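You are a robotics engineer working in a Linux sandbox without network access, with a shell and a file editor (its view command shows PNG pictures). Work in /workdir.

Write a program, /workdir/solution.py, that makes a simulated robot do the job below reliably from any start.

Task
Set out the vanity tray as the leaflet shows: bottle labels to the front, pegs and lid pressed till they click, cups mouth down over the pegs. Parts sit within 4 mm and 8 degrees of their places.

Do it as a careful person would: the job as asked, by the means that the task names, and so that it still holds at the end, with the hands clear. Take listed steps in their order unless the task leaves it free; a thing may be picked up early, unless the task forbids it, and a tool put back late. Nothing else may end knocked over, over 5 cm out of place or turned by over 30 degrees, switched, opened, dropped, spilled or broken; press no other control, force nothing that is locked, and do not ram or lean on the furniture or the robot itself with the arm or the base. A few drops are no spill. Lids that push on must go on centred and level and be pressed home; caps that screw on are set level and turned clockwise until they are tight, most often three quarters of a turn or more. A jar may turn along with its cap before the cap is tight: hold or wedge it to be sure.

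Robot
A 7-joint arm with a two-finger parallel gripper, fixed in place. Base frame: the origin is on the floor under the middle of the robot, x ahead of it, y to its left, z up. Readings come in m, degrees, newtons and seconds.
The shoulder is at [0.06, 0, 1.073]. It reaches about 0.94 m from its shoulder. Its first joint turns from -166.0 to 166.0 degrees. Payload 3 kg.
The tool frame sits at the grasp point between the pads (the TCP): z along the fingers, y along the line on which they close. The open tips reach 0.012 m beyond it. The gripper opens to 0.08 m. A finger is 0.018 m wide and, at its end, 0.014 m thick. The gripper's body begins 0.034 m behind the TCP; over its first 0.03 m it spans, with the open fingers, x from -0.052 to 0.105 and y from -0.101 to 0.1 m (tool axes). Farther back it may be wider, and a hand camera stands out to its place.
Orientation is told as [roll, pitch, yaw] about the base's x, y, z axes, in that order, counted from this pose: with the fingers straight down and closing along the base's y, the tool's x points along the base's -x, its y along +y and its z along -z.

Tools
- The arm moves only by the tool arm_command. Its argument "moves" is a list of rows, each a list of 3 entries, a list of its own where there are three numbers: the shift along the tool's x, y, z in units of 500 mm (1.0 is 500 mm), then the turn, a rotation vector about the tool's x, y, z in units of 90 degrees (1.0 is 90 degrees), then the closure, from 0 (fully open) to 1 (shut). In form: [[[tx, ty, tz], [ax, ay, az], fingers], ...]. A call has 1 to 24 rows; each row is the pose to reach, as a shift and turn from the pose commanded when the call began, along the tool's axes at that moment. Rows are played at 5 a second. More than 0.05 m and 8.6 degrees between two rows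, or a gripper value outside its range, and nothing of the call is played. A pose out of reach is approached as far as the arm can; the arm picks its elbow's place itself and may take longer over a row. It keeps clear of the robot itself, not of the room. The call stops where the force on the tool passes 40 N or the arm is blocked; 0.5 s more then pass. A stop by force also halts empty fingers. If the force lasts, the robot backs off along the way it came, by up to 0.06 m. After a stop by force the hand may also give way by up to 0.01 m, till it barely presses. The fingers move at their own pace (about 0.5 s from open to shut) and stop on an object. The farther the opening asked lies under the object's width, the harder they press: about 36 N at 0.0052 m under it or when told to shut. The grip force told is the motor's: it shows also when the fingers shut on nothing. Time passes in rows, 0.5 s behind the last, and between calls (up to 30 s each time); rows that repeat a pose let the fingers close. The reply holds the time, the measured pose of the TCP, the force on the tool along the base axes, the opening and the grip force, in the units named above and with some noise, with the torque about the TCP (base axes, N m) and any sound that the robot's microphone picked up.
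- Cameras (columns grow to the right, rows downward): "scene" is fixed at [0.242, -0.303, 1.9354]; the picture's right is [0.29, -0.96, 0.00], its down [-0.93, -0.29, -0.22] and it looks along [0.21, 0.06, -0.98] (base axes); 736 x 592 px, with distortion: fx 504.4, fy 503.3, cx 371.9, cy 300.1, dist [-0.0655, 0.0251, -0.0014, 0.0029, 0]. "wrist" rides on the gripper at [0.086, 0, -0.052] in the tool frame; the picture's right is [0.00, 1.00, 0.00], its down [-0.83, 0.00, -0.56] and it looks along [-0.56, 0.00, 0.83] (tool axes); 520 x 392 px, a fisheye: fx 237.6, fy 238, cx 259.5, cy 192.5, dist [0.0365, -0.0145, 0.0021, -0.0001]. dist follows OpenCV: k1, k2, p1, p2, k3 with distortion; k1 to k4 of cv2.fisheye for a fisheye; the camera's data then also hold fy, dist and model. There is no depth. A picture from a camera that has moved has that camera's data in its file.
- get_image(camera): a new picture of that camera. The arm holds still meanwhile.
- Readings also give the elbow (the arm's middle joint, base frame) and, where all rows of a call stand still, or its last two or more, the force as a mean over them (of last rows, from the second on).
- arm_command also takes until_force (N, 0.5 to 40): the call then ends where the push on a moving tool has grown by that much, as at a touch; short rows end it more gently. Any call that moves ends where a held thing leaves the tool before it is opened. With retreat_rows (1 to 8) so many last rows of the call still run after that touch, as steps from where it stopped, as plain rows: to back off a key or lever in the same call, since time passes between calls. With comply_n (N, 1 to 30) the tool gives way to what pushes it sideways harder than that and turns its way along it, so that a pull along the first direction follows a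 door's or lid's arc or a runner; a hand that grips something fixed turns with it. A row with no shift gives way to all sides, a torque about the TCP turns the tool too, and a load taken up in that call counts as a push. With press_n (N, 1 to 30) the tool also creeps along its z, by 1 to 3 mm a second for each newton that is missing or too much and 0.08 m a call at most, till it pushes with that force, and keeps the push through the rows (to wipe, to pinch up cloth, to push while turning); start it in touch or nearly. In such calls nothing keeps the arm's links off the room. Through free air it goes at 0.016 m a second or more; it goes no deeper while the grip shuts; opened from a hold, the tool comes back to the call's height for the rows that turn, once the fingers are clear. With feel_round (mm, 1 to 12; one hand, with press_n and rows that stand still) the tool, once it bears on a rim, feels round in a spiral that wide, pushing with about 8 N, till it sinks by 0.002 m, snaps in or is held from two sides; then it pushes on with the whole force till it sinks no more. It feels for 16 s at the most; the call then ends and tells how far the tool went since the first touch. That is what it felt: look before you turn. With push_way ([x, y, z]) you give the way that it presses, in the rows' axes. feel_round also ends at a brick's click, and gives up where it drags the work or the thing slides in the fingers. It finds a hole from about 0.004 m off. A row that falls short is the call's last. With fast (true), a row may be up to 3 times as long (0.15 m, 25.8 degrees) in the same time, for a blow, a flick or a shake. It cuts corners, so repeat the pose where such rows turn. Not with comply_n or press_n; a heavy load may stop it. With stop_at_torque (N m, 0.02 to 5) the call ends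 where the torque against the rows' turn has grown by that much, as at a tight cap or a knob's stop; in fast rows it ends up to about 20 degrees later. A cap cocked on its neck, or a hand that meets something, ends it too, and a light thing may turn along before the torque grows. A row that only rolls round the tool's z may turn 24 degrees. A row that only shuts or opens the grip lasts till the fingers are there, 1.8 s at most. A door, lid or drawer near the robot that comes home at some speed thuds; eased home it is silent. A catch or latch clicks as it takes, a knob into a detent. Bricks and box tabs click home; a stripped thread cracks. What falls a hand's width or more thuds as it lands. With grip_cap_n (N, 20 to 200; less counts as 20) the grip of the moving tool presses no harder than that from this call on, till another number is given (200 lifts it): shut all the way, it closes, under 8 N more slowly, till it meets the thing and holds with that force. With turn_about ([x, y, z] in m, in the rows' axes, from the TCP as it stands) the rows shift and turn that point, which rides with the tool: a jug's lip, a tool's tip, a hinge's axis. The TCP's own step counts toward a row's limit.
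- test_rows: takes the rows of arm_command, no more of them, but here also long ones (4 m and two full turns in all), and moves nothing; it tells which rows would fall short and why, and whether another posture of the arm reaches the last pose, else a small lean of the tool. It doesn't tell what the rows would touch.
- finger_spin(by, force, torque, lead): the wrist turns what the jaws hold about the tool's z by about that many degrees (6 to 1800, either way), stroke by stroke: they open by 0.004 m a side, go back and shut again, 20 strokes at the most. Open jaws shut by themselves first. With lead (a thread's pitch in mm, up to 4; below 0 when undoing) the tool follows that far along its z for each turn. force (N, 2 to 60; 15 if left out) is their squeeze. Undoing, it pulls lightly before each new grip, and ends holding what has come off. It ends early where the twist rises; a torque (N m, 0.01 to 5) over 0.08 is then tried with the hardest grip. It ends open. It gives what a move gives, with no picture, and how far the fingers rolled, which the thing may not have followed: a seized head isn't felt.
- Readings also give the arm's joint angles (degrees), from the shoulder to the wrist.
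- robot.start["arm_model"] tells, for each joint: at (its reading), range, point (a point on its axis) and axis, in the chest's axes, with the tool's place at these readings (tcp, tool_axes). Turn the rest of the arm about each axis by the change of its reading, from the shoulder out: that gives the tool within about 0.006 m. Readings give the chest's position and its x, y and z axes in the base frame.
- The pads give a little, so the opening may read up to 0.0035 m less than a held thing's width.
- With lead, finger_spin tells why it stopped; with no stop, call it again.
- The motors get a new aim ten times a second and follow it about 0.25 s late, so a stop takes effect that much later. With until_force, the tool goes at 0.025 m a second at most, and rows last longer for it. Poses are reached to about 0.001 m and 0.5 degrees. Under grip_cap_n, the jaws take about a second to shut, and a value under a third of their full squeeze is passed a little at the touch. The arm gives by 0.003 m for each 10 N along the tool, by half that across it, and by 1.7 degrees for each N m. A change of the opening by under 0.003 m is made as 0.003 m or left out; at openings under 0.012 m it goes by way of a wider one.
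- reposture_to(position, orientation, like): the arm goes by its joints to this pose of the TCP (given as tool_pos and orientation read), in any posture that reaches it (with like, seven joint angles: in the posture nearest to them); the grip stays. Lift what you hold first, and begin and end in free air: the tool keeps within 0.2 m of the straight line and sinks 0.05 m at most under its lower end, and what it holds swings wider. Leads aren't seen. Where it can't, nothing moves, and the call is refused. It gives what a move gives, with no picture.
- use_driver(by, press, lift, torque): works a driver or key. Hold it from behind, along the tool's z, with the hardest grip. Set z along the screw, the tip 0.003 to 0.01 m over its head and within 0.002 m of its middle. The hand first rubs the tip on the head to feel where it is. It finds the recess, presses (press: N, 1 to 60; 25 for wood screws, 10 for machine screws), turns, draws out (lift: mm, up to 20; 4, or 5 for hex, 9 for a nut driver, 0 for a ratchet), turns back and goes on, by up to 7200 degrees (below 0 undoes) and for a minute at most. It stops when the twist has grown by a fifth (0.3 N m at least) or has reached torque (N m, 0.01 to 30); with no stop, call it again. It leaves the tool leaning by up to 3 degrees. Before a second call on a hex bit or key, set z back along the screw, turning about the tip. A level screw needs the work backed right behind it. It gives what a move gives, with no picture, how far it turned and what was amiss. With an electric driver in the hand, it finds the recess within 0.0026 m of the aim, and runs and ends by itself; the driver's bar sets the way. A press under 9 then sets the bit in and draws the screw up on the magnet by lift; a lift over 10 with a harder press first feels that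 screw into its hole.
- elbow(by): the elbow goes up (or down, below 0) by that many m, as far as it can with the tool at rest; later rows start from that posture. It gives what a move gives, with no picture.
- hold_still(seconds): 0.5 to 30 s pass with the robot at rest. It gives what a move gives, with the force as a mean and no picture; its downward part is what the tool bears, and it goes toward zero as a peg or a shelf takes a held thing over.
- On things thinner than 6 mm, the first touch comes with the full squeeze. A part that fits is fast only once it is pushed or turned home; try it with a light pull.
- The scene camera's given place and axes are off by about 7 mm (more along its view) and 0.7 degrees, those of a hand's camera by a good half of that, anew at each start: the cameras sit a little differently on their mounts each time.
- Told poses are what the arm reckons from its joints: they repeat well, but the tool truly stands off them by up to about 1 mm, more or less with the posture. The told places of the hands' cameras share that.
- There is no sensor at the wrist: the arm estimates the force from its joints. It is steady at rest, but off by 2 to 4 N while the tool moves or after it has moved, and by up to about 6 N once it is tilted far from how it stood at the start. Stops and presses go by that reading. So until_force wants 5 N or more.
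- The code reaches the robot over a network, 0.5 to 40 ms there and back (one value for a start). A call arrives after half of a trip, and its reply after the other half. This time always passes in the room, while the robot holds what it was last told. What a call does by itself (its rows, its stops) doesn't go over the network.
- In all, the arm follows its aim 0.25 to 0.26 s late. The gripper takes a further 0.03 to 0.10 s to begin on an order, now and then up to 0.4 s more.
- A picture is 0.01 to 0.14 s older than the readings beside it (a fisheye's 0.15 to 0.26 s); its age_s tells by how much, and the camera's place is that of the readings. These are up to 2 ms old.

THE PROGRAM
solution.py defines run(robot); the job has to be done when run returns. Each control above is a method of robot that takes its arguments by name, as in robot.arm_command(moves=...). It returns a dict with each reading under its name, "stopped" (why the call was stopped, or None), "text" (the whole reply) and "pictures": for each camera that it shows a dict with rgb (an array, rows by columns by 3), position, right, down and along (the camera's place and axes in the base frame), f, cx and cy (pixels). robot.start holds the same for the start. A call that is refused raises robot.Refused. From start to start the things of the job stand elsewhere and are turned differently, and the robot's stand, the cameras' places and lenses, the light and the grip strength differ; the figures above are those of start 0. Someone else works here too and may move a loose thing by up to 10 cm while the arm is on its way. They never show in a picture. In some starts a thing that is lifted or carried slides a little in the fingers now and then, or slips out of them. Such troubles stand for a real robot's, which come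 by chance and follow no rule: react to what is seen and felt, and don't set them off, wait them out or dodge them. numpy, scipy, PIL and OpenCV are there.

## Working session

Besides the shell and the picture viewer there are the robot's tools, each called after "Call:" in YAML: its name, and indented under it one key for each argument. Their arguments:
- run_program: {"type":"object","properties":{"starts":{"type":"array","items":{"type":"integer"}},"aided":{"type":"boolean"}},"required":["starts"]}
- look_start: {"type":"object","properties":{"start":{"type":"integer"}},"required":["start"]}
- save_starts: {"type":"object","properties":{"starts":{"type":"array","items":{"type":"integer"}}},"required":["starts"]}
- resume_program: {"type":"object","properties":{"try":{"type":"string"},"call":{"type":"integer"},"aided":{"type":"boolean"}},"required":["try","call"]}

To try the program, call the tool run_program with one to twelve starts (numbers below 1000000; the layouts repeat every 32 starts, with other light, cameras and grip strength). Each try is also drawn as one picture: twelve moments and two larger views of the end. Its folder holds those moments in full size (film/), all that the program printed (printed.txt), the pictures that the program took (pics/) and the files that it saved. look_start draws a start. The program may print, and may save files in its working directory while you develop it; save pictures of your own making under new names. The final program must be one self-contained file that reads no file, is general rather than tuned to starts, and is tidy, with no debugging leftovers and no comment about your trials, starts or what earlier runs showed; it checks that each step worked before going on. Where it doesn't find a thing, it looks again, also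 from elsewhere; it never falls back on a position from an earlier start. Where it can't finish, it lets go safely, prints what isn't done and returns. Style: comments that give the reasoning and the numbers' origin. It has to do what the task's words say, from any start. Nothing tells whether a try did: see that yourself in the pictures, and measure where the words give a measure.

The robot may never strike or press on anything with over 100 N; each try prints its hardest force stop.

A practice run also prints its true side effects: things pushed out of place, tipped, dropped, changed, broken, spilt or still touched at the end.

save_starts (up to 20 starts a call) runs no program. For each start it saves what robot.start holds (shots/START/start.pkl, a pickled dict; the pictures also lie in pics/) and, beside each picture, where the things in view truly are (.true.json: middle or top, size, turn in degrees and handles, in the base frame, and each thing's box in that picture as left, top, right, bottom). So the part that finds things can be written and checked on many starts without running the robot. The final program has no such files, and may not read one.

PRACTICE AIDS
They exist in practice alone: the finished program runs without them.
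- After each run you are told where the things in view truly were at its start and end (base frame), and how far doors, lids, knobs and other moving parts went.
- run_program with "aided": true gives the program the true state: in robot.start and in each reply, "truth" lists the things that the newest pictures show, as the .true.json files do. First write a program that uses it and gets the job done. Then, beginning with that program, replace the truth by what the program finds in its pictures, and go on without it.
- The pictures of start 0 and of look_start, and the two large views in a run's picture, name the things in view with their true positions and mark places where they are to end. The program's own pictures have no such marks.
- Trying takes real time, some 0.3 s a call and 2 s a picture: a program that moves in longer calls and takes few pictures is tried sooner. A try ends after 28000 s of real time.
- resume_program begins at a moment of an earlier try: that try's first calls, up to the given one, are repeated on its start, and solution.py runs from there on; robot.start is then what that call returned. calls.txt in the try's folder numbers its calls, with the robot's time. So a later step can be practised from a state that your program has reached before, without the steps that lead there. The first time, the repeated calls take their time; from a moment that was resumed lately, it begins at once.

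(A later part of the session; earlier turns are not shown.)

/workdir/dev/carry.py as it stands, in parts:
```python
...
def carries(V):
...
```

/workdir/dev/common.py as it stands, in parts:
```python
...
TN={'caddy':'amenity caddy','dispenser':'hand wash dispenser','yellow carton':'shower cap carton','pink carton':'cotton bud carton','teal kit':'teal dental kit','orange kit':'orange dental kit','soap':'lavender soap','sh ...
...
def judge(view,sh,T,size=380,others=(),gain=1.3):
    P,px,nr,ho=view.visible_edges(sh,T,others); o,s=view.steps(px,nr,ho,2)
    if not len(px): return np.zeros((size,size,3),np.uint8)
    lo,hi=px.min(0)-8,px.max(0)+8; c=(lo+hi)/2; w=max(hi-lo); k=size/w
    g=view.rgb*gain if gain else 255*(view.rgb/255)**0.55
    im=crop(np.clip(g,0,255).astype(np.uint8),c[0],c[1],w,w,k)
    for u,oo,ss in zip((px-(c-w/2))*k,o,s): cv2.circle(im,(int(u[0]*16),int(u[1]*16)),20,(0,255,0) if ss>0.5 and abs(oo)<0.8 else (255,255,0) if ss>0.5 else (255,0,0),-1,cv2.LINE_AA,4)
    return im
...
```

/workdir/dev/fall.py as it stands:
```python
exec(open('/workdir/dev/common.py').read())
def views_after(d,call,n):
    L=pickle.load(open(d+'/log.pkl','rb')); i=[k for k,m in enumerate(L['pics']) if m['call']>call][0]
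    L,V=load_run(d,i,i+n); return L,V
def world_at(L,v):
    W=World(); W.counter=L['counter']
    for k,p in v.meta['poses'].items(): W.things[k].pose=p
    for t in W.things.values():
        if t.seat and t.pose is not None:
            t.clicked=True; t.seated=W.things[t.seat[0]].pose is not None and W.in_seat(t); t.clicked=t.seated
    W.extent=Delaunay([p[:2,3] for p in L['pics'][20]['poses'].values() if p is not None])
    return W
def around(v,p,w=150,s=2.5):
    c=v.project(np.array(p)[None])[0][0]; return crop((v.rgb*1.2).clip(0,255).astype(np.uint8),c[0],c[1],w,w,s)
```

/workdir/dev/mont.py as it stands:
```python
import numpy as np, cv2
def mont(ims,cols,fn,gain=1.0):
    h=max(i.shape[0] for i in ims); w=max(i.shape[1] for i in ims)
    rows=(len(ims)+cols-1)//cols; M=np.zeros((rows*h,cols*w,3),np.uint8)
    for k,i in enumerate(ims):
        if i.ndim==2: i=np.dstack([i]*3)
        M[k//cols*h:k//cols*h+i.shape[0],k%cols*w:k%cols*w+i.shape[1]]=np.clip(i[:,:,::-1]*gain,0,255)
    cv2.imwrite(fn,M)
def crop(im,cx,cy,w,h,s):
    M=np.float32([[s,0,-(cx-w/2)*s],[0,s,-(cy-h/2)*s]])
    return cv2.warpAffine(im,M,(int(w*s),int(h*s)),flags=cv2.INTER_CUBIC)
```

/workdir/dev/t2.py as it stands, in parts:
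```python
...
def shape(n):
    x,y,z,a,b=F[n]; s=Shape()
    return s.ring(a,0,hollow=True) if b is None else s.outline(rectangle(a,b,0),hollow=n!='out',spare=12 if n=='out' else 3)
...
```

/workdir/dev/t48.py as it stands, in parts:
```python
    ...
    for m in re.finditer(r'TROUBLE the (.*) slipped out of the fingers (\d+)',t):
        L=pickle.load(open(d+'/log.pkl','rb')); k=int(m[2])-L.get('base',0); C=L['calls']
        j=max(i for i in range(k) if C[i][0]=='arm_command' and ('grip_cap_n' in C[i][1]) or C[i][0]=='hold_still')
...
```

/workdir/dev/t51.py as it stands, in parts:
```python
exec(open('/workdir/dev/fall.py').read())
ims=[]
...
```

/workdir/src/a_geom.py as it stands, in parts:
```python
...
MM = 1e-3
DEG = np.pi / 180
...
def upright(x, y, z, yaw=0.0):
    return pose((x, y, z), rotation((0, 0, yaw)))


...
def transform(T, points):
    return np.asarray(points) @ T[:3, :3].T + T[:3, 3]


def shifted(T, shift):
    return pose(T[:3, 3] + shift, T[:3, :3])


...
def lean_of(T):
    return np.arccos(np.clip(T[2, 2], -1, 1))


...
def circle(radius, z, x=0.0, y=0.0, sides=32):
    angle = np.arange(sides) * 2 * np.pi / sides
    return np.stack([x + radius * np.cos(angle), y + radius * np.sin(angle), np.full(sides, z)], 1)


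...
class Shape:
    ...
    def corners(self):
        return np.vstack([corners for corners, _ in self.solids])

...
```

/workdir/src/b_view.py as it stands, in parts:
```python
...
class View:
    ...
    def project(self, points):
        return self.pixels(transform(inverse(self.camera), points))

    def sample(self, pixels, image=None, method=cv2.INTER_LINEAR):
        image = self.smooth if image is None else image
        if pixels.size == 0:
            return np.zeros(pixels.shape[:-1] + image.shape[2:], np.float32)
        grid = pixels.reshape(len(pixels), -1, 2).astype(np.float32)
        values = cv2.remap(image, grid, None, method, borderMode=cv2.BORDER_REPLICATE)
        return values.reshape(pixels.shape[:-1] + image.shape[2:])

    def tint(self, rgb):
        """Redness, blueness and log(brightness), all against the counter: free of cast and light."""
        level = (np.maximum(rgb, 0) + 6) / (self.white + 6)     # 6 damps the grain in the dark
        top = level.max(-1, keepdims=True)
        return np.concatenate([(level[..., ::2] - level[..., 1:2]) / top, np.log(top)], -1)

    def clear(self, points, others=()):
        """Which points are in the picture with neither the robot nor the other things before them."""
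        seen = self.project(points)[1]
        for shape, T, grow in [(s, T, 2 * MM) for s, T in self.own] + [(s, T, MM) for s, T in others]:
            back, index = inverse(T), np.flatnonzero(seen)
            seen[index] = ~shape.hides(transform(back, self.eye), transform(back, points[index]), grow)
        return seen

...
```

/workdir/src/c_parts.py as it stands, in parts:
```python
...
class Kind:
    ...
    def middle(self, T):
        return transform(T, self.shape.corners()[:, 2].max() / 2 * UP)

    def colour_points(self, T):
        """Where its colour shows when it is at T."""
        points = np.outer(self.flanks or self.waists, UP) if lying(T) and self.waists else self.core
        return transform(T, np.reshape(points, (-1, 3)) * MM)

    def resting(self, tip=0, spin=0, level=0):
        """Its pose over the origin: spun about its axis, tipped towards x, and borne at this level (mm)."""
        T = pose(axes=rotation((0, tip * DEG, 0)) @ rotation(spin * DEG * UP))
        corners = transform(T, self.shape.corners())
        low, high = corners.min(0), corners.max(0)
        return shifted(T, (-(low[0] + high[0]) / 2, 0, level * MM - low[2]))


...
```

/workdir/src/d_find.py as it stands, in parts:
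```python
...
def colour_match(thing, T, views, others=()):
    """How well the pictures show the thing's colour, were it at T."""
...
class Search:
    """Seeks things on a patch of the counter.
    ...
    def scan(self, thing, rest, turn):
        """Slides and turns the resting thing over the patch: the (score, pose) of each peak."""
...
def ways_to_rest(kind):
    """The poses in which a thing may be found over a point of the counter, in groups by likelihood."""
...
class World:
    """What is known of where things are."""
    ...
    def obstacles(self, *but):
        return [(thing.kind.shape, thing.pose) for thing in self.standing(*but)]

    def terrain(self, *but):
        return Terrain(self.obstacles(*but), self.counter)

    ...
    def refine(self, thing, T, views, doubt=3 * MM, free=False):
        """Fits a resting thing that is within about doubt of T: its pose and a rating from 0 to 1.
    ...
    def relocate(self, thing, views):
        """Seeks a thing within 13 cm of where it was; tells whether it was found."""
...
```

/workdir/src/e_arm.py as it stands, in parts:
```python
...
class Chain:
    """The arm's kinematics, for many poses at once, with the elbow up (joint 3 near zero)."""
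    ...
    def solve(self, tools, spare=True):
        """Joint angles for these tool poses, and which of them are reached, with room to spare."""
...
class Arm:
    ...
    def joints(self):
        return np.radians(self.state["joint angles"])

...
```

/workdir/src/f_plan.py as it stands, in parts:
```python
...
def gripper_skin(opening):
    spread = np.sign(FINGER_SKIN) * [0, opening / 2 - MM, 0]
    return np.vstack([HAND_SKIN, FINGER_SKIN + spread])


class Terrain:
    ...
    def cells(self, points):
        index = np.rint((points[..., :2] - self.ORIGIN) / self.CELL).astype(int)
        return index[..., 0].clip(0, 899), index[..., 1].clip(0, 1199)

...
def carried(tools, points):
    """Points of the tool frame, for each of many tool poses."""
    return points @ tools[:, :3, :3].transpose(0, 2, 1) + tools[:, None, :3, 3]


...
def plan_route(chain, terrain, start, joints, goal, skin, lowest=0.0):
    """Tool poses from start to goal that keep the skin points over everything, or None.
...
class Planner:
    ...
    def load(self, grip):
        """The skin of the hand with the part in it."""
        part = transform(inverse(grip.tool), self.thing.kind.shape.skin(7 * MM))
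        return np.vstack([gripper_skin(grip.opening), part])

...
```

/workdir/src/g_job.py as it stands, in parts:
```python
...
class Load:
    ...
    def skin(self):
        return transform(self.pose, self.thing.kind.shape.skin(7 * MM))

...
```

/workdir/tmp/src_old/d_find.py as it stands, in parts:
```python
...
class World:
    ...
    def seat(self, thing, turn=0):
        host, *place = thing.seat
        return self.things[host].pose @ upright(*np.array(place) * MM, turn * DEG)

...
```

View /tmp/a.png

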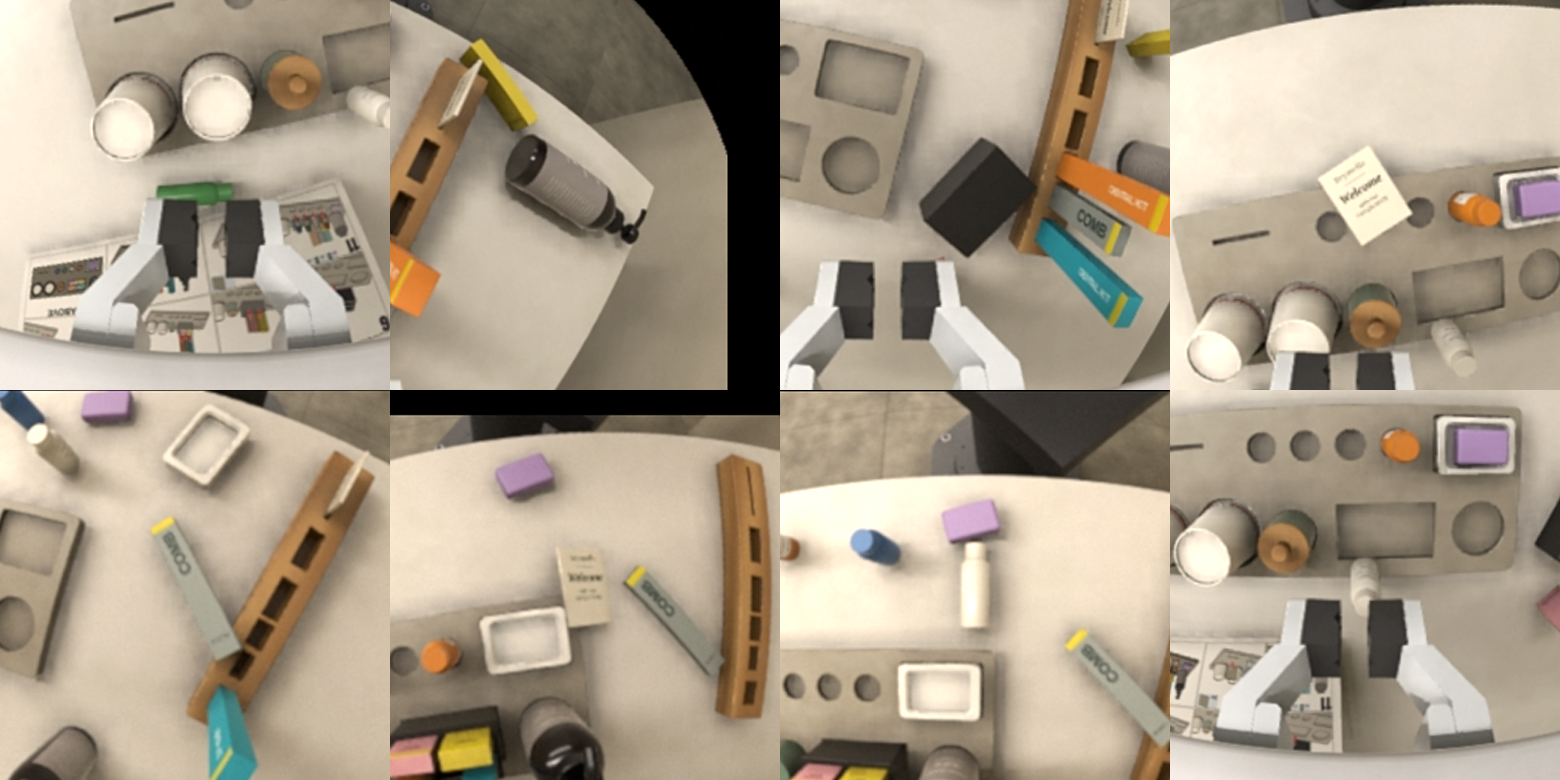

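```bash
cd /workdir; cat dev/t48.py; cat > dev/t52.py <<'EOF'
# carry routes, replanned offline from the logged worlds
exec(open('/workdir/dev/fall.py').read())
import pickle
cases=[]
for d in sys.argv[1:]:
    L=pickle.load(open('runs/'+d+'/log.pkl','rb')); P=L['pics']
    for a,b in zip(P,P[1:]):
        i=P.index(a) if False else None
    for k in range(1,len(P)-1):
        a,b=P[k],P[k+1]
        if a['holding'] and not P[k-1]['holding'] and b['holding']==a['holding']:
            cases.append((d,a['holding'],a['poses'],a['tool'],b['tool'],a['held'],a['width'],L['counter'],{k:v for k,v in L['start'].items() if k!='truth'},L['calls'][a['call']-1-L['base']-1][2].get('joint angles')))
pickle.dump(cases,open('tmp/carries.pkl','wb')); print(len(cases))
EOF
python dev/t52.py 029_start18 029_start39 030_start19 030_start20 030_start21 026_start3 026_start9 025_start16 025_start17 2>&1 | tail -3
cat > dev/t53.py <<'EOF'
exec(open('/workdir/dev/fall.py').read())
cases=pickle.load(open('tmp/carries.pkl','rb')); S={}; t0=time.time()
for d,n,poses,a,b,held,w,counter,start,j in cases:
    W=World(); W.counter=counter
    for k,p in poses.items(): W.things[k].pose=p
    th=W.things[n]; W.carried=th; ch=Chain(start); part=transform(held,th.kind.shape.skin(7*MM))
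    r=plan_route(ch,W.terrain(),a,np.radians(j) if j else ch.solve(a[None])[0][0],b,np.vstack([gripper_skin(w),part]))
    if r is None: print(d,n,'none'); continue
    r=np.array(r); low=carried(r,part)[...,2].min(1)-counter; foot=(r@held)[:,:2,3]
    length=np.linalg.norm(np.diff(foot,axis=0),axis=1).sum()
    S.setdefault(n,[]).append((low.max()*1000,low[:-1].mean()*1000,1000*(length-np.linalg.norm(foot[0]-foot[-1])),len(r)))
for n,s in S.items():
    s=np.array(s); print('%-14s'%n,'max',s[:,0].round().astype(int).tolist(),'detour',s[:,2].round().astype(int).tolist())
A=np.vstack(list(S.values())); print(A.mean(0),time.time()-t0)
EOF
python dev/t53.py
```

```text
import glob,pickle,re,numpy as np
n=0;carries=0
for d in sorted(glob.glob('runs/0[12]*_start*')):
    try: t=open(d+'/notes.txt').read()
    except: continue
    if 'DROPPED' in t: continue
    c=t.count('  closed')
    if c>=15: n+=1
    carries+=c
    for m in re.finditer(r'TROUBLE the (.*) slipped out of the fingers (\d+)',t):
        L=pickle.load(open(d+'/log.pkl','rb')); k=int(m[2])-L.get('base',0); C=L['calls']
        j=max(i for i in range(k) if C[i][0]=='arm_command' and ('grip_cap_n' in C[i][1]) or C[i][0]=='hold_still')
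        e=[i for i in range(j+1,k) if 'left the tool' in (C[i][2].get('stopped') or '')] or [k-1]; e=e[0]
        a,b=C[j][2],C[e][2]; dp=np.subtract(b['tool_pos'],a['tool_pos'])*1000
        tr=re.search(r'TRUTH.*tilt (\d+)',t[m.end():m.end()+1500])
        print(d[5:],m[1],'dt %.1f'%(b['clock']-a['clock']),(b.get('stopped') or '')[:18],'up %.0f side %.0f'%(dp[2],np.hypot(*dp[:2])),'tilt',tr and tr[1])
print(n,carries)
    L=pickle.load(open('runs/'+d+'/log.pkl','rb')); P=L['pics']
                  ~~~~^^^^^^^^^^^^^^^^^^^^^^^^^^^
FileNotFoundError: [Errno 2] No such file or directory: 'runs/029_start18/log.pkl'Traceback (most recent call last):
  File "/workdir/dev/t53.py", line 2, in <module>
    cases=pickle.load(open('tmp/carries.pkl','rb')); S={}; t0=time.time()
                      ~~~~^^^^^^^^^^^^^^^^^^^^^^^^
FileNotFoundError: [Errno 2] No such file or directory: 'tmp/carries.pkl'
```

```bash
cd /workdir; python dev/t52.py 030_start19 030_start20 030_start21 026_start3 026_start9 025_start16 025_start17 024_start13 024_start14 2>&1 | tail -3; python dev/t53.py
```

```text
208
left peg       max [111, 110, 111, 111, 111, 110, 111] detour [3, 5, 3, 6, 6, 6, 5]
right peg      max [110, 110, 111, 111, 50, 75, 111, 110, 111] detour [1, 2, 1, 2, 3, 1, 3, 2, 4]
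left cup       max [105, 106, 105, 105, 106, 105, 104] detour [1, 1, 1, 4, 1, 1, 1]
right cup      max [121, 121, 121, 121, 120, 46, 106, 105, 111, 111, 121, 121] detour [0, 1, 0, 1, 1, 0, 0, 0, 0, 1, 0, 0]
jar            max [122, 121, 121, 121, 121, 87, 62, 121, 121] detour [10, 9, 3, 1, 5, 1, 0, 8, 9]
lid            max [121, 120, 121, 122, 121, 105, 121, 121, 121] detour [3, 3, 4, 7, 9, 0, 3, 6, 6]
caddy          max [143, 130, 135, 121, 215, 148, 96, 213, 132, 134] detour [2, 2, 51, 6, 7, 3, 3, 5, 2, 2]
yellow carton  max [112, 220, 112, 220, 112, 111, 220, 112, 221, 215, 113] detour [2, 1, 2, 10, 4, 1, 1, 2, 9, 9, 6]
pink carton    max [141, 220, 120, 140, 221, 38, 141, 141, 140, 140, 141] detour [7, 13, 22, 4, 12, 0, 2, 12, 2, 1, 5]
orange kit     max [180, 180, 141, 216, 215, 180, 160, 141, 181, 181] detour [4, 48, 8, 6, 9, 8, 346, 5, 7, 6]
comb           max [231, 230, 230, 230, 230, 230, 221, 230, 230] detour [3, 4, 4, 6, 6, 3, 6, 5, 4]
teal kit       max [191, 215, 220, 189, 215, 190, 190, 215, 190, 215] detour [2, 3, 0, 2, 5, 4, 3, 4, 3, 3]
dispenser      max [98, 97, 97, 97, 40, 97, 97, 97] detour [0, 0, 0, 0, 4, 2, 1, 0]
dish           max [223, 143, 165, 176, 223, 163, 212, 176, 181, 223, 223] detour [1, 1, 10, 46, 23, 2, 14, 41, 3, 27, 7]
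soap           max [161, 147, 147, 109, 148, 155, 116, 173, 175] detour [1, 0, 1, 12, 22, 0, 1, 1, 1]
shampoo        max [109, 64, 124, 108, 109, 109, 211, 55, 55, 55, 55, 56, 56, 55, 55, 56, 56, 55, 55, 211, 134, 144, 162, 41, 214, 109, 61] detour [5, 0, 13, 2, 8, 8, 3, 0, 0, 0, 0, 0, 0, 0, 0, 0, 0, 0, 0, 8, 3, 2, 0, 133, 15, 8, 5]
conditioner    max [120, 119, 119, 40, 120, 119, 60, 109, 119, 119, 119] detour [0, 0, 3, 13, 8, 0, 1, 22, 4, 7, 0]
shower gel     max [119, 119, 119, 120, 120, 119, 120, 119, 120] detour [0, 1, 0, 14, 0, 1, 0, 0, 1]
body lotion    max [119, 119, 180, 66, 119, 139, 119, 231, 119, 119, 109, 226] detour [0, 0, 13, 1, 7, 32, 0, 1, 0, 0, 11, 26]
sign           max [127, 126, 128, 226, 224, 224, 225] detour [25, 30, 31, 55, 40, 38, 35]
[136.5672  95.173    8.3672  16.8365] 20.422483921051025
```

```bash
cd /workdir; grep -c DROPPED runs/*/notes.txt | grep -v ':0'; cat > dev/t54.py <<'EOF'
# gathers the falls that were looked at from four sides
exec(open('/workdir/dev/fall.py').read())
import re
cases=[]
for f in sorted(glob.glob('runs/0[2-9]*/notes.txt')):
    d=os.path.dirname(f); t=open(f).read()
    ms=list(re.finditer(r'TROUBLE the (.*) slipped out of the fingers (\d+)',t))
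    if not ms or not os.path.exists(d+'/log.pkl') or int(d[5:8])<26: continue
    L=pickle.load(open(d+'/log.pkl','rb'))
    for m in ms:
        n,c=m[1],int(m[2]); P=[p for p in L['pics'] if p['call']>c][:4]
        k=1
        while k<len(P) and P[k]['call']-P[k-1]['call']<7 and not P[k]['holding'] and P[k]['tool'][2,3]>L['counter']+.28 and P[k]['width']==P[k]['width']: k+=1
        k=4 if k==4 else 2
        tr=[t for p in P[:k] for t in p['truth'] or [] if t['name']==TN[n]]
        last=P[0]['poses'][n]
        tr=min(tr,key=lambda t:np.linalg.norm(np.subtract(t['centre'][:2],last[:2,3]))) if tr else None
        cases.append((d,c,n,k,tr)); print(len(cases)-1,d[5:],c,n,k,tr and (tr['centre'],tr['tilt'],'moved %.0f'%(1000*np.linalg.norm(np.subtract(tr['centre'][:2],last[:2,3])))))
pickle.dump(cases,open('tmp/falls.pkl','wb'))
EOF
python dev/t54.py
```

```text
runs/025_start16/notes.txt:11
runs/025_start17/notes.txt:10
runs/028_start10/notes.txt:15
runs/028_start11/notes.txt:19
0 026_start2 120 right cup 2 ([0.771, 0.143, 0.792], 0, 'moved 79')
1 026_start2 467 sign 2 ([0.367, 0.308, 0.741], 90, 'moved 43')
2 026_start7 638 soap 2 ([0.419, 0.422, 0.75], 0, 'moved 1')
3 026_start9 437 conditioner 2 ([0.348, 0.245, 0.781], 0, 'moved 44')
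4 028_start10 44 left peg 2 None
5 028_start10 94 left cup 2 ([0.822, 0.139, 0.782], 0, 'moved 17')
6 028_start10 157 right cup 2 ([0.649, 0.247, 0.802], 0, 'moved 112')
7 028_start10 221 right peg 2 None
8 028_start10 320 jar 2 None
9 028_start10 451 lid 2 None
10 028_start10 492 caddy 4 ([0.345, 0.635, 0.769], 90, 'moved 102')
11 028_start10 540 dispenser 4 ([0.001, 0.67, 0.769], 91, 'moved 288')
12 028_start10 586 dish 2 ([0.292, 0.458, 0.751], 0, 'moved 92')
13 028_start10 638 soap 2 ([0.3, 0.376, 0.75], 0, 'moved 128')
14 028_start10 761 shampoo 2 ([0.429, 0.301, 0.781], 0, 'moved 118')
15 028_start10 812 conditioner 2 ([0.555, 0.486, 0.801], 0, 'moved 90')
16 028_start10 930 shower gel 4 ([0.741, 0.396, 0.754], 90, 'moved 125')
17 028_start10 953 body lotion 4 ([0.287, -0.082, 0.014], 90, 'moved 435')
18 028_start10 996 sign 4 ([0.489, 0.331, 0.761], 90, 'moved 47')
19 028_start11 41 left peg 4 None
20 028_start11 87 right peg 4 None
21 028_start11 187 left cup 4 ([0.804, 0.02, 0.77], 95, 'moved 177')
22 028_start11 288 right cup 2 ([0.703, 0.048, 0.802], 0, 'moved 75')
23 028_start11 331 jar 4 None
24 028_start11 489 lid 4 None
25 028_start11 1133 caddy 2 ([0.517, 0.316, 0.791], 0, 'moved 33')
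26 028_start11 1171 yellow carton 2 ([0.578, 0.375, 0.79], 0, 'moved 91')
27 028_start11 1217 pink carton 2 ([0.403, 0.586, 0.79], 0, 'moved 24')
28 028_start11 1258 orange kit 4 ([0.184, 0.453, 0.813], 67, 'moved 144')
29 028_start11 1325 comb 4 ([0.279, 0.426, 0.766], 104, 'moved 80')
30 028_start11 1369 teal kit 4 ([0.416, 0.3, 0.773], 90, 'moved 120')
31 028_start11 1416 teal kit 4 ([0.626, 0.424, 0.748], 90, 'moved 115')
32 028_start11 1440 teal kit 4 ([0.624, 0.424, 0.748], 90, 'moved 95')
33 028_start11 1512 dispenser 2 ([0.499, 0.491, 0.835], 0, 'moved 20')
34 028_start11 1550 dish 2 ([0.229, 0.306, 0.751], 0, 'moved 21')
35 028_start11 1597 conditioner 4 ([0.319, 0.247, 0.754], 90, 'moved 82')
36 028_start11 1620 shampoo 2 ([0.449, 0.09, 0.781], 0, 'moved 42')
37 028_start11 1835 shower gel 4 ([0.688, -0.055, 0.754], 90, 'moved 122')
38 028_start11 1928 body lotion 4 ([0.383, 0.145, 0.754], 90, 'moved 91')
39 028_start11 2027 sign 4 ([0.336, 0.315, 0.754], 90, 'moved 144')
40 030_start21 431 soap 2 ([0.298, 0.406, 0.75], 0, 'moved 29')
41 030_start21 539 body lotion 4 ([0.446, 0.265, 0.754], 90, 'moved 29')
42 030_start21 612 body lotion 2 ([0.296, 0.406, 0.781], 0, 'moved 42')
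```

```bash
cd /workdir; cat > dev/t55.py <<'EOF'
# offline: relocating what fell
import sys; args=sys.argv[1:]
exec(open('/workdir/dev/fall.py').read())
cases=pickle.load(open('tmp/falls.pkl','rb'))
verbose='-v' in args
if not verbose: note=lambda *w:None
ims=[]
for i in [int(a) for a in args if a[0]!='-'] or range(len(cases)):
    d,c,n,k,tr=cases[i]; L,V=views_after(d,c-1 if False else c,k); W=world_at(L,V[0]); th=W.things[n]; th.seated=False; t0=time.time()
    for o in W.things.values():
        if o.seated: o.host=W.things[o.seat[0]]
    ok=W.relocate(th,V); r=W.refine(th,th.pose,V,MM)[1]
    print(i,n,k,ok,'%.2f'%r,'lean %.0f'%(lean_of(th.pose)/DEG),tr and tr['tilt'],tr and ((th.kind.middle(th.pose)-tr['centre'])*1000).round(),'%.0fs'%(time.time()-t0),flush=True)
    ims.append(np.hstack([judge(v,th.kind.shape,th.pose,260,W.obstacles(th),1.15) for v in V[:2]]))
while len(ims)%3: ims.append(ims[0]*0)
cv2.imwrite('/tmp/a.png',np.vstack([np.hstack(ims[i:i+3]) for i in range(0,len(ims),3)])[...,::-1])
EOF
python dev/t55.py 4 7 8 9 10 11 15 19 20 23 24 28 29 33 39
```

```text
4 left peg 2 True 0.21 lean 1 None None 5s
7 right peg 2 True 0.42 lean 1 None None 6s
8 jar 2 True 0.48 lean 3 None None 7s
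9 lid 2 True 0.63 lean 0 None None 0s
10 caddy 4 False 0.02 lean 0 90 [ 51. -88.   2.] 13s
11 dispenser 4 False 0.02 lean 0 91 [288. -10.  66.] 25s
15 conditioner 2 True 0.68 lean 0 0 [  0.   0. -19.] 1s
19 left peg 4 True 0.48 lean 80 None None 9s
20 right peg 4 True 0.67 lean 79 None None 8s
23 jar 4 True 0.62 lean 90 None None 9s
24 lid 4 False 0.00 lean 0 None None 9s
28 orange kit 4 True 0.73 lean 113 67 [ 2.  1. -0.] 27s
29 comb 4 False 0.04 lean 0 104 [25. 76. 48.] 18s
33 dispenser 2 True 0.33 lean 0 0 [ 2. -3. -1.] 17s
39 sign 4 True 0.37 lean 88 90 [-1.  1.  3.] 5s
```

View /tmp/a.png

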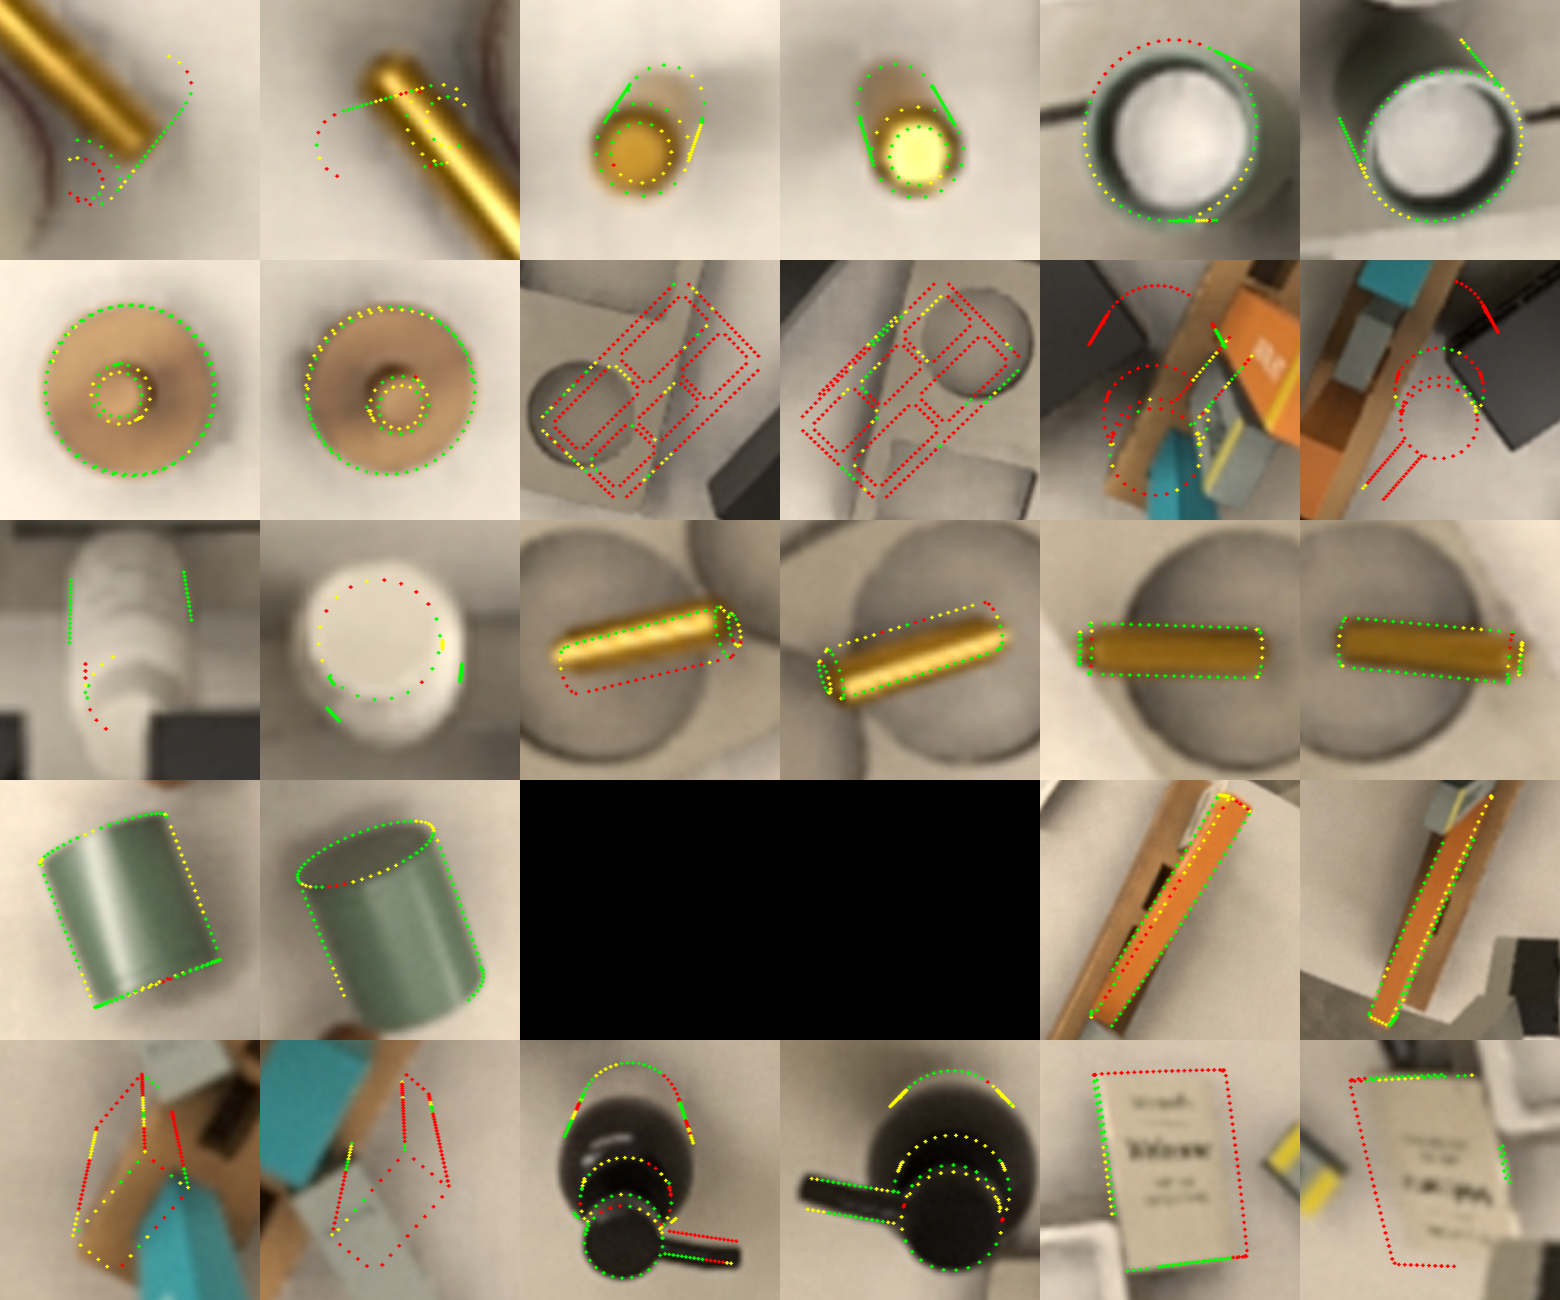

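```bash
cd /workdir; python dev/t55.py -v 29 24 4 8 39 11 2>&1 | cut -c1-150; cat > dev/t56.py <<'EOF'
exec(open('/workdir/dev/fall.py').read())
cases=pickle.load(open('tmp/falls.pkl','rb'))
d,c,n,k,tr=cases[29]; L,V=views_after(d,c,k); W=world_at(L,V[0]); th=W.things[n]; kind=th.kind
best=[]
for yaw in range(0,360,6):
    T=upright(0,0,0,yaw*DEG)@kind.resting(104,90); T=shifted(T,tr['centre']-kind.middle(T))
    T,r=W.refine(th,T,V,3*MM,True); best.append((r,yaw,T))
r,yaw,T=max(best,key=lambda b:b[0]); print(r,yaw,lean_of(T)/DEG,kind.middle(T),colour_match(th,T,V,W.obstacles(th)))
for v in V: print(v.tint(v.sample(v.project(kind.colour_points(T))[0])).round(2).tolist(), v.clear(kind.colour_points(T),W.obstacles(th)))
cv2.imwrite('/tmp/a.png',np.hstack([judge(v,th.kind.shape,T,380,W.obstacles(th),1.15) for v in V])[...,::-1])
EOF
python dev/t56.py
```

```text
   relocate comb there 0.04
   search comb 0.00 1 0.08
   search comb 0.04 2 0.25
   search comb 0.08 6 0.30
   search comb 0.12 64 0.24
   search free 0.36
   relocate comb 0.26 [  62.149  -170.8316   11.081 ] 91
29 comb 4 False 0.04 lean 0 104 [25. 76. 48.] 20s
   relocate lid there 0.00
   search lid 0.00 1 0.04
   search lid 0.04 1 0.15
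   search lid 0.08 4 0.15
   search lid 0.12 4 0.16
   search free 0.15
   relocate lid 0.11 [-170.401  -148.8008   25.1637] 139
24 lid 4 False 0.00 lean 0 None None 9s
   relocate left peg there 0.00
   search left peg 0.00 1 0.28
   search left peg 0.04 1 0.00
   search left peg 0.08 4 0.22
   search left peg 0.12 12 0.14
   search free 0.31
   relocate left peg 0.28 [151.2699 -80.6423   0.0187] 1
4 left peg 2 True 0.21 lean 1 None None 6s
   relocate jar there 0.11
   search jar 0.00 1 0.29
   search jar 0.04 1 0.14
   search jar 0.08 4 0.42
   search jar 0.12 12 0.27
   search free 0.47
   relocate jar 0.37 [   1.778  -112.0714   13.7435] 3
8 jar 2 True 0.48 lean 3 None None 7s
   relocate sign there 0.09
   search sign 0.00 0 0.00
   search sign 0.04 1 0.30
   search sign 0.08 2 0.31
   search sign 0.12 16 0.33
   search free 0.40
   relocate sign 0.30 [-172.9592   -9.575    19.3152] 92
   marks [0.3979 0.6435]
39 sign 4 True 0.37 lean 88 90 [-1.  1.  3.] 5s
   relocate dispenser there 0.02
   search dispenser 0.00 1 0.07
   search dispenser 0.04 1 0.11
   search dispenser 0.08 4 0.13
   search dispenser 0.12 36 0.11
   search free 0.11
   relocate dispenser 0.07 [-140.8753 -186.4969   -0.0141] 0
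11 dispenser 4 False 0.02 lean 0 91 [288. -10.  66.] 24s
0.45069745 270 102.89816287477159 [0.2788 0.4272 0.7668] 0.70343935
[[-0.05999999865889549, -0.029999999329447746, -0.5699999928474426], [-0.05999999865889549, -0.019999999552965164, -0.4399999976158142], [-0.03999999910593033, -0.029999999329447746, -0.2800000011920929], [-0.03999999910593033, -0.029999999329447746, -0.28999999165534973]] [ True  True  True  True]
[[-0.07999999821186066, 0.009999999776482582, -0.44999998807907104], [-0.07000000029802322, 0.019999999552965164, -0.27000001072883606], [-0.05999999865889549, 0.009999999776482582, -0.17000000178813934], [-0.05999999865889549, 0.009999999776482582, -0.20000000298023224]] [False  True  True  True]
[[-0.05999999865889549, -0.009999999776482582, -0.3499999940395355], [-0.07999999821186066, -0.009999999776482582, -0.5899999737739563], [-0.05000000074505806, -0.019999999552965164, -0.2800000011920929], [-0.05000000074505806, -0.019999999552965164, -0.3199999928474426]] [ True  True  True  True]
[[-0.07000000029802322, 0.009999999776482582, -0.41999998688697815], [-0.07999999821186066, 0.009999999776482582, -0.4000000059604645], [-0.05999999865889549, 0.009999999776482582, -0.20000000298023224], [-0.05999999865889549, 0.0, -0.23000000417232513]] [ True  True  True  True]
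```

View /tmp/a.png

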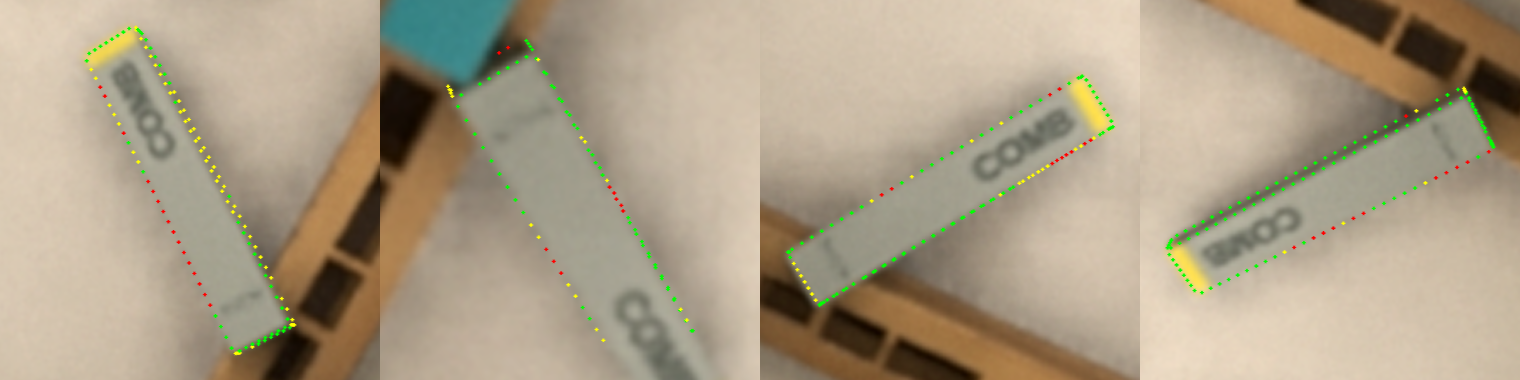

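```bash
cd /workdir; cat > dev/t57.py <<'EOF'
import sys; args=sys.argv[1:]
exec(open('/workdir/dev/fall.py').read())
cases=pickle.load(open('tmp/falls.pkl','rb'))
def bears(ter,kind,T):
    skin=transform(T,kind.shape.skin(7*MM)); cells=ter.cells(skin)
    if not hasattr(ter,'er'):
        k=cv2.getStructuringElement(cv2.MORPH_ELLIPSE,(7,7)); ter.er=cv2.erode(ter.height,k); ter.di=cv2.dilate(ter.height,k)
    if (skin[:,2]-ter.er[cells]).min()<-6*MM: return False
    feet=(skin-kind.middle(T))[skin[:,2]-ter.di[cells]<6*MM]
    return len(feet)>0 and (feet@circle(1,0,sides=8).T).max(0).min()>-3*MM
for i in map(int,args):
    d,c,n,k,tr=cases[i]; L,V=views_after(d,c,k); W=world_at(L,V[0]); th=W.things[n]; kind=th.kind; last=th.pose
    size = np.linalg.norm(kind.shape.corners()[:, :2], axis=1).max()
    patch = (0.28 + max(2 * size, kind.shape.corners()[:, 2].max()),) * 2
    S = Search(V, upright(*kind.middle(last)[:2], W.counter), patch,np.clip(size / 25, 2.5 * MM, 5 * MM), W.obstacles(th)); ter=W.terrain(th)
    for g,rests in enumerate(ways_to_rest(kind)):
        t0=time.time(); peaks=sorted([p for r in rests for p in S.scan(th,r,None)],key=lambda p:-p[0]); t1=time.time()
        ok=[p for p in peaks if bears(ter,kind,p[1])]
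        f=lambda ps:' '.join('%.2f/%.0f/%.0f'%(s,1000*np.linalg.norm(kind.middle(T)-tr['centre']),lean_of(T)/DEG) for s,T in ps[:10])
        print(n,g,len(peaks),len(ok),'%.1fs %.1fs'%(t1-t0,time.time()-t1)); print('   all',f(peaks)); print('   ok ',f(ok))
EOF
python dev/t57.py 29 39 28 15
```

```text
comb 0 20 12 0.2s 0.0s
   all 0.27/232/0 0.26/98/0 0.25/209/0 0.22/153/0 0.22/122/0 0.21/198/0 0.21/158/0 0.21/137/0 0.21/194/0 0.20/332/0
   ok  0.26/98/0 0.25/209/0 0.22/153/0 0.22/122/0 0.21/198/0 0.21/158/0 0.21/137/0 0.20/332/0 0.19/144/0 0.19/131/0
comb 1 40 33 0.5s 0.0s
   all 0.62/144/90 0.62/137/90 0.49/139/90 0.48/127/90 0.46/116/90 0.46/119/90 0.46/120/90 0.43/117/90 0.38/141/90 0.37/130/90
   ok  0.62/144/90 0.62/137/90 0.49/139/90 0.48/127/90 0.46/116/90 0.46/119/90 0.46/120/90 0.43/117/90 0.38/141/90 0.37/130/90
comb 2 120 43 1.3s 0.0s
   all 0.60/132/90 0.59/131/90 0.50/125/90 0.50/136/90 0.49/130/90 0.49/138/90 0.49/140/90 0.49/117/90 0.48/130/90 0.48/109/90
   ok  0.50/125/90 0.50/136/90 0.49/130/90 0.49/138/90 0.49/117/90 0.48/109/90 0.47/111/90 0.46/112/90 0.46/115/90 0.41/113/90
comb 3 1280 419 11.5s 0.1s
   all 0.60/139/95 0.60/137/85 0.58/129/95 0.58/137/99 0.57/130/99 0.57/127/85 0.57/131/81 0.56/124/99 0.55/125/81 0.50/127/104
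   ok  0.60/139/95 0.60/137/85 0.57/131/81 0.49/138/85 0.49/124/85 0.49/125/95 0.49/130/95 0.49/131/85 0.49/140/95 0.49/132/95
sign 0 0 0 0.0s 0.0s
   all 
   ok  
sign 1 20 8 0.1s 0.0s
   all 0.26/14/90 0.19/95/90 0.19/162/90 0.18/174/90 0.18/100/90 0.17/31/90 0.16/75/90 0.16/63/90 0.16/29/90 0.16/176/90
   ok  0.19/95/90 0.18/100/90 0.16/176/90 0.16/62/90 0.15/127/90 0.15/78/90 0.14/170/90 0.14/82/90
sign 2 40 2 0.3s 0.0s
   all 0.29/8/90 0.26/6/90 0.20/85/90 0.19/162/90 0.19/91/90 0.18/92/90 0.18/97/90 0.18/151/90 0.18/198/90 0.18/76/90
   ok  0.18/76/90 0.16/68/90
sign 3 320 44 2.0s 0.0s
   all 0.34/155/73 0.33/10/81 0.33/86/73 0.32/154/81 0.32/10/99 0.30/86/107 0.30/157/99 0.29/88/63 0.28/149/63 0.28/151/107
   ok  0.27/4/107 0.27/7/63 0.27/4/73 0.26/13/73 0.26/6/117 0.23/70/107 0.23/84/73 0.22/73/117 0.21/92/81 0.21/90/99
orange kit 0 20 8 0.1s 0.0s
   all 0.21/61/0 0.18/276/0 0.13/46/0 0.12/35/0 0.10/62/0 0.10/83/0 0.09/48/0 0.09/294/0 0.08/51/0 0.08/25/0
   ok  0.18/276/0 0.13/46/0 0.12/35/0 0.10/83/0 0.08/51/0 0.07/73/0 0.05/61/0 0.05/43/0
orange kit 1 40 0 0.6s 0.0s
   all 0.08/73/90 0.08/66/90 0.08/93/90 0.08/71/90 0.07/76/90 0.07/64/90 0.07/93/90 0.07/119/90 0.06/79/90 0.06/72/90
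   ok  
orange kit 2 120 13 1.2s 0.0s
   all 0.21/63/0 0.20/48/90 0.20/67/0 0.19/61/90 0.19/48/90 0.18/72/0 0.18/57/90 0.17/84/90 0.17/43/0 0.17/267/0
   ok  0.17/43/0 0.16/316/0 0.16/280/0 0.16/276/0 0.15/54/0 0.11/81/0 0.07/278/0 0.05/295/0 0.05/254/0 0.05/268/0
orange kit 3 1433 123 16.2s 0.0s
   all 0.58/41/75 0.57/11/68 0.56/44/79 0.55/5/64 0.54/21/75 0.53/27/79 0.52/16/72 0.51/40/72 0.51/1/60 0.47/39/68
   ok  0.04/96/72 0.04/115/64 0.04/131/75 0.04/85/75 0.03/135/79 0.03/152/75 0.03/126/68 0.03/126/68 0.03/149/72 0.03/138/72
conditioner 0 20 4 0.1s 0.0s
   all 0.55/20/0 0.45/136/0 0.45/266/0 0.32/161/0 0.29/230/0 0.29/146/0 0.28/232/0 0.27/136/0 0.26/141/0 0.22/101/0
   ok  0.29/230/0 0.28/232/0 0.21/245/0 0.18/61/0
conditioner 1 20 7 0.2s 0.0s
   all 0.43/254/90 0.43/170/90 0.43/80/90 0.42/72/90 0.41/68/90 0.41/256/90 0.41/58/90 0.41/174/90 0.40/191/90 0.40/168/90
   ok  0.43/80/90 0.41/68/90 0.41/256/90 0.39/83/90 0.38/78/90 0.37/66/90 0.37/127/90
conditioner 2 80 21 0.3s 0.0s
   all 0.59/3/0 0.58/9/0 0.46/199/90 0.46/135/0 0.43/67/90 0.42/72/90 0.42/246/90 0.42/251/90 0.42/54/90 0.41/62/90
   ok  0.59/3/0 0.46/199/90 0.40/209/90 0.40/216/90 0.35/233/90 0.35/61/90 0.35/155/0 0.34/173/90 0.34/48/90 0.34/194/90
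conditioner 3 320 63 1.2s 0.0s
   all 0.44/202/98 0.44/201/107 0.42/248/98 0.42/255/98 0.42/65/98 0.41/199/82 0.41/254/98 0.41/66/98 0.41/76/98 0.41/55/98
   ok  0.42/255/98 0.41/66/98 0.41/76/98 0.40/252/107 0.38/78/107 0.38/81/98 0.38/75/82 0.38/44/82 0.37/76/98 0.37/196/116
```

```bash
cd /workdir; mkdir -p bak/src_030; cp src/*.py bak/src_030/; cat > dev/t58.py <<'EOF'
exec(open('/workdir/dev/fall.py').read())
ims=[]
L,V=views_after('runs/028_start10',1574,12)
V=[v for v in V if np.linalg.norm(v.eye-[0,0.67,0.77])<0.45]
print([v.meta['call'] for v in V])
W=world_at(L,V[0]); th=W.things['dispenser']; kind=th.kind
tr=[t for v in V for t in v.meta['truth'] if t['name']==TN['dispenser']][-1]; print(tr)
best=[]
for yaw in range(0,360,8):
    T=upright(0,0,0,yaw*DEG)@kind.resting(90,0); T=shifted(T,tr['centre']-kind.middle(T))
    T,r=W.refine(th,T,V,4*MM); best.append((r,yaw,T))
r,yaw,T=max(best,key=lambda b:b[0]); print(r,yaw,lean_of(T)/DEG,kind.middle(T),colour_match(th,T,V,W.obstacles(th)))
for v in V: print(v.tint(v.sample(v.project(kind.colour_points(T))[0])).astype(float).round(2).tolist(), v.clear(kind.colour_points(T),W.obstacles(th)))
cv2.imwrite('/tmp/a.png',np.hstack([judge(v,th.kind.shape,T,380,W.obstacles(th),1.15) for v in V[:4]])[...,::-1])
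EOF
python dev/t58.py
```

```text
[1578, 1580, 1582, 1592, 1605]
{'name': 'hand wash dispenser', 'centre': [0.001, 0.67, 0.769], 'size': [0.058, 0.066, 0.191], 'yaw': 51.0, 'tilt': 91, 'foot_top_z': [0.727, 0.81]}
0.3053154 136 90.67854245289982 [0.0043 0.6726 0.7677] 0.4616339
[[0.0, -0.02, -0.19], [0.01, -0.02, -0.18], [0.0, -0.02, -0.17], [0.01, -0.02, -0.15]] [False False False False]
[[-0.0, -0.02, -0.16], [0.0, -0.03, -0.14], [0.01, -0.02, -0.14], [0.01, -0.02, -0.14]] [False False False False]
[[0.06, -0.05, -1.17], [0.04, -0.05, -0.54], [0.07, -0.09, -1.28], [0.03, -0.08, -1.11]] [ True  True  True  True]
[[0.02, -0.03, -0.8], [0.03, -0.02, -0.51], [0.03, -0.02, -0.57], [0.03, -0.03, -0.82]] [ True False False False]
[[0.1, -0.06, -1.62], [0.02, 0.0, -0.55], [0.05, -0.09, -1.53], [0.02, -0.1, -1.92]] [ True  True  True  True]Traceback (most recent call last):
  File "/workdir/dev/t58.py", line 14, in <module>
    cv2.imwrite('/tmp/a.png',np.hstack([judge(v,th.kind.shape,T,380,W.obstacles(th),1.15) for v in V[:4]])[...,::-1])
                             ~~~~~~~~~^^^^^^^^^^^^^^^^^^^^^^^^^^^^^^^^^^^^^^^^^^^^^^^^^^^^^^^^^^^^^^^^^^^^
    return _nx.concatenate(arrs, 1, dtype=dtype, casting=casting)
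           ~~~~~~~~~~~~~~~^^^^^^^^^^^^^^^^^^^^^^^^^^^^^^^^^^^^^^^
ValueError: all the input array dimensions except for the concatenation axis must match exactly, but along dimension 0, the array at index 0 has size 380 and the array at index 3 has size 379
```

View /tmp/a.png

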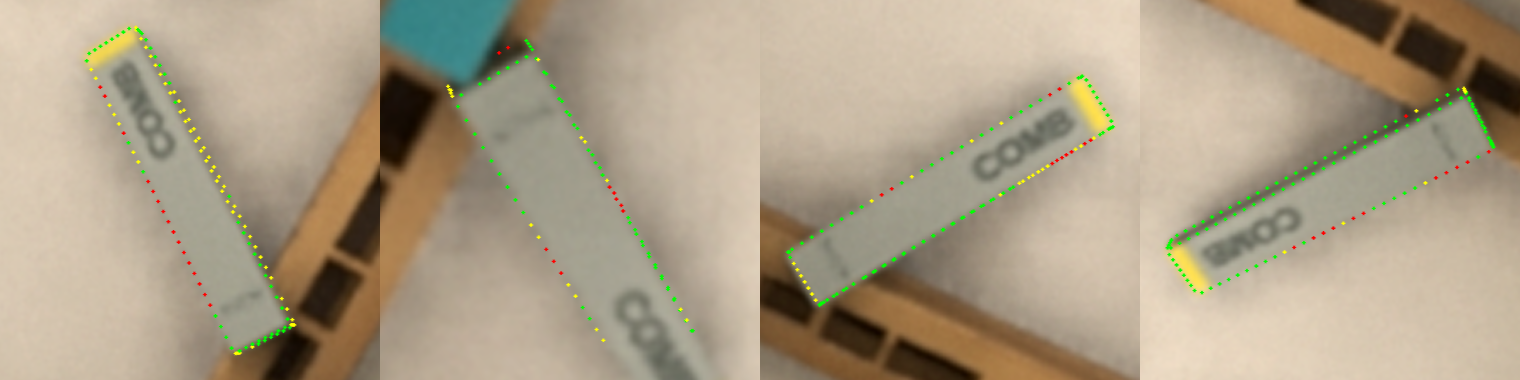

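```bash
cd /workdir; sed -i 's/    for u,oo,ss in zip((px-(c-w\/2))\*k,o,s)/    im=cv2.resize(im,(size,size))\n    for u,oo,ss in zip((px-(c-w\/2))*k,o,s)/' dev/common.py; sed -i 's/V\[:4\]/V[2:]/' dev/t58.py; python dev/t58.py >/dev/null; cat dev/t13.py
```

```text
exec(open('/workdir/dev/common.py').read())
for n in map(int,sys.argv[1:]):
    L,V=load_run(SURVEYS[n],0,14); tr=truth_of(L); t0=time.time()
    N=[]; note=lambda *w:N.append(w)
    W=World(); W.tray.pose=L['tray']; W.counter=L['counter']; W.take_stock(V)
    bad=[]
    for th in W.things.values():
        if th.pose is None: bad.append(th.name+' MISSING'); continue
        e=truth_err(th,tr)
        if e and (np.linalg.norm(e[0][:2])>3.5 or abs(e[1])>5 or th.name=='conditioner') and 'peg' not in th.name: bad.append('%s %.0fmm %.0fdeg %.1f'%(th.name,np.linalg.norm(e[0][:2]),e[1],getattr(th,'lead',0)))
    print(n,'%.0fs'%(time.time()-t0),bad,'low:',[(w[1],float('%.2f'%w[2])) for w in N if w[0]=='found'])
    pickle.dump(({k:t.pose for k,t in W.things.items()},W.counter,L['start']),open(f'tmp/world{n}.pkl','wb'))
```

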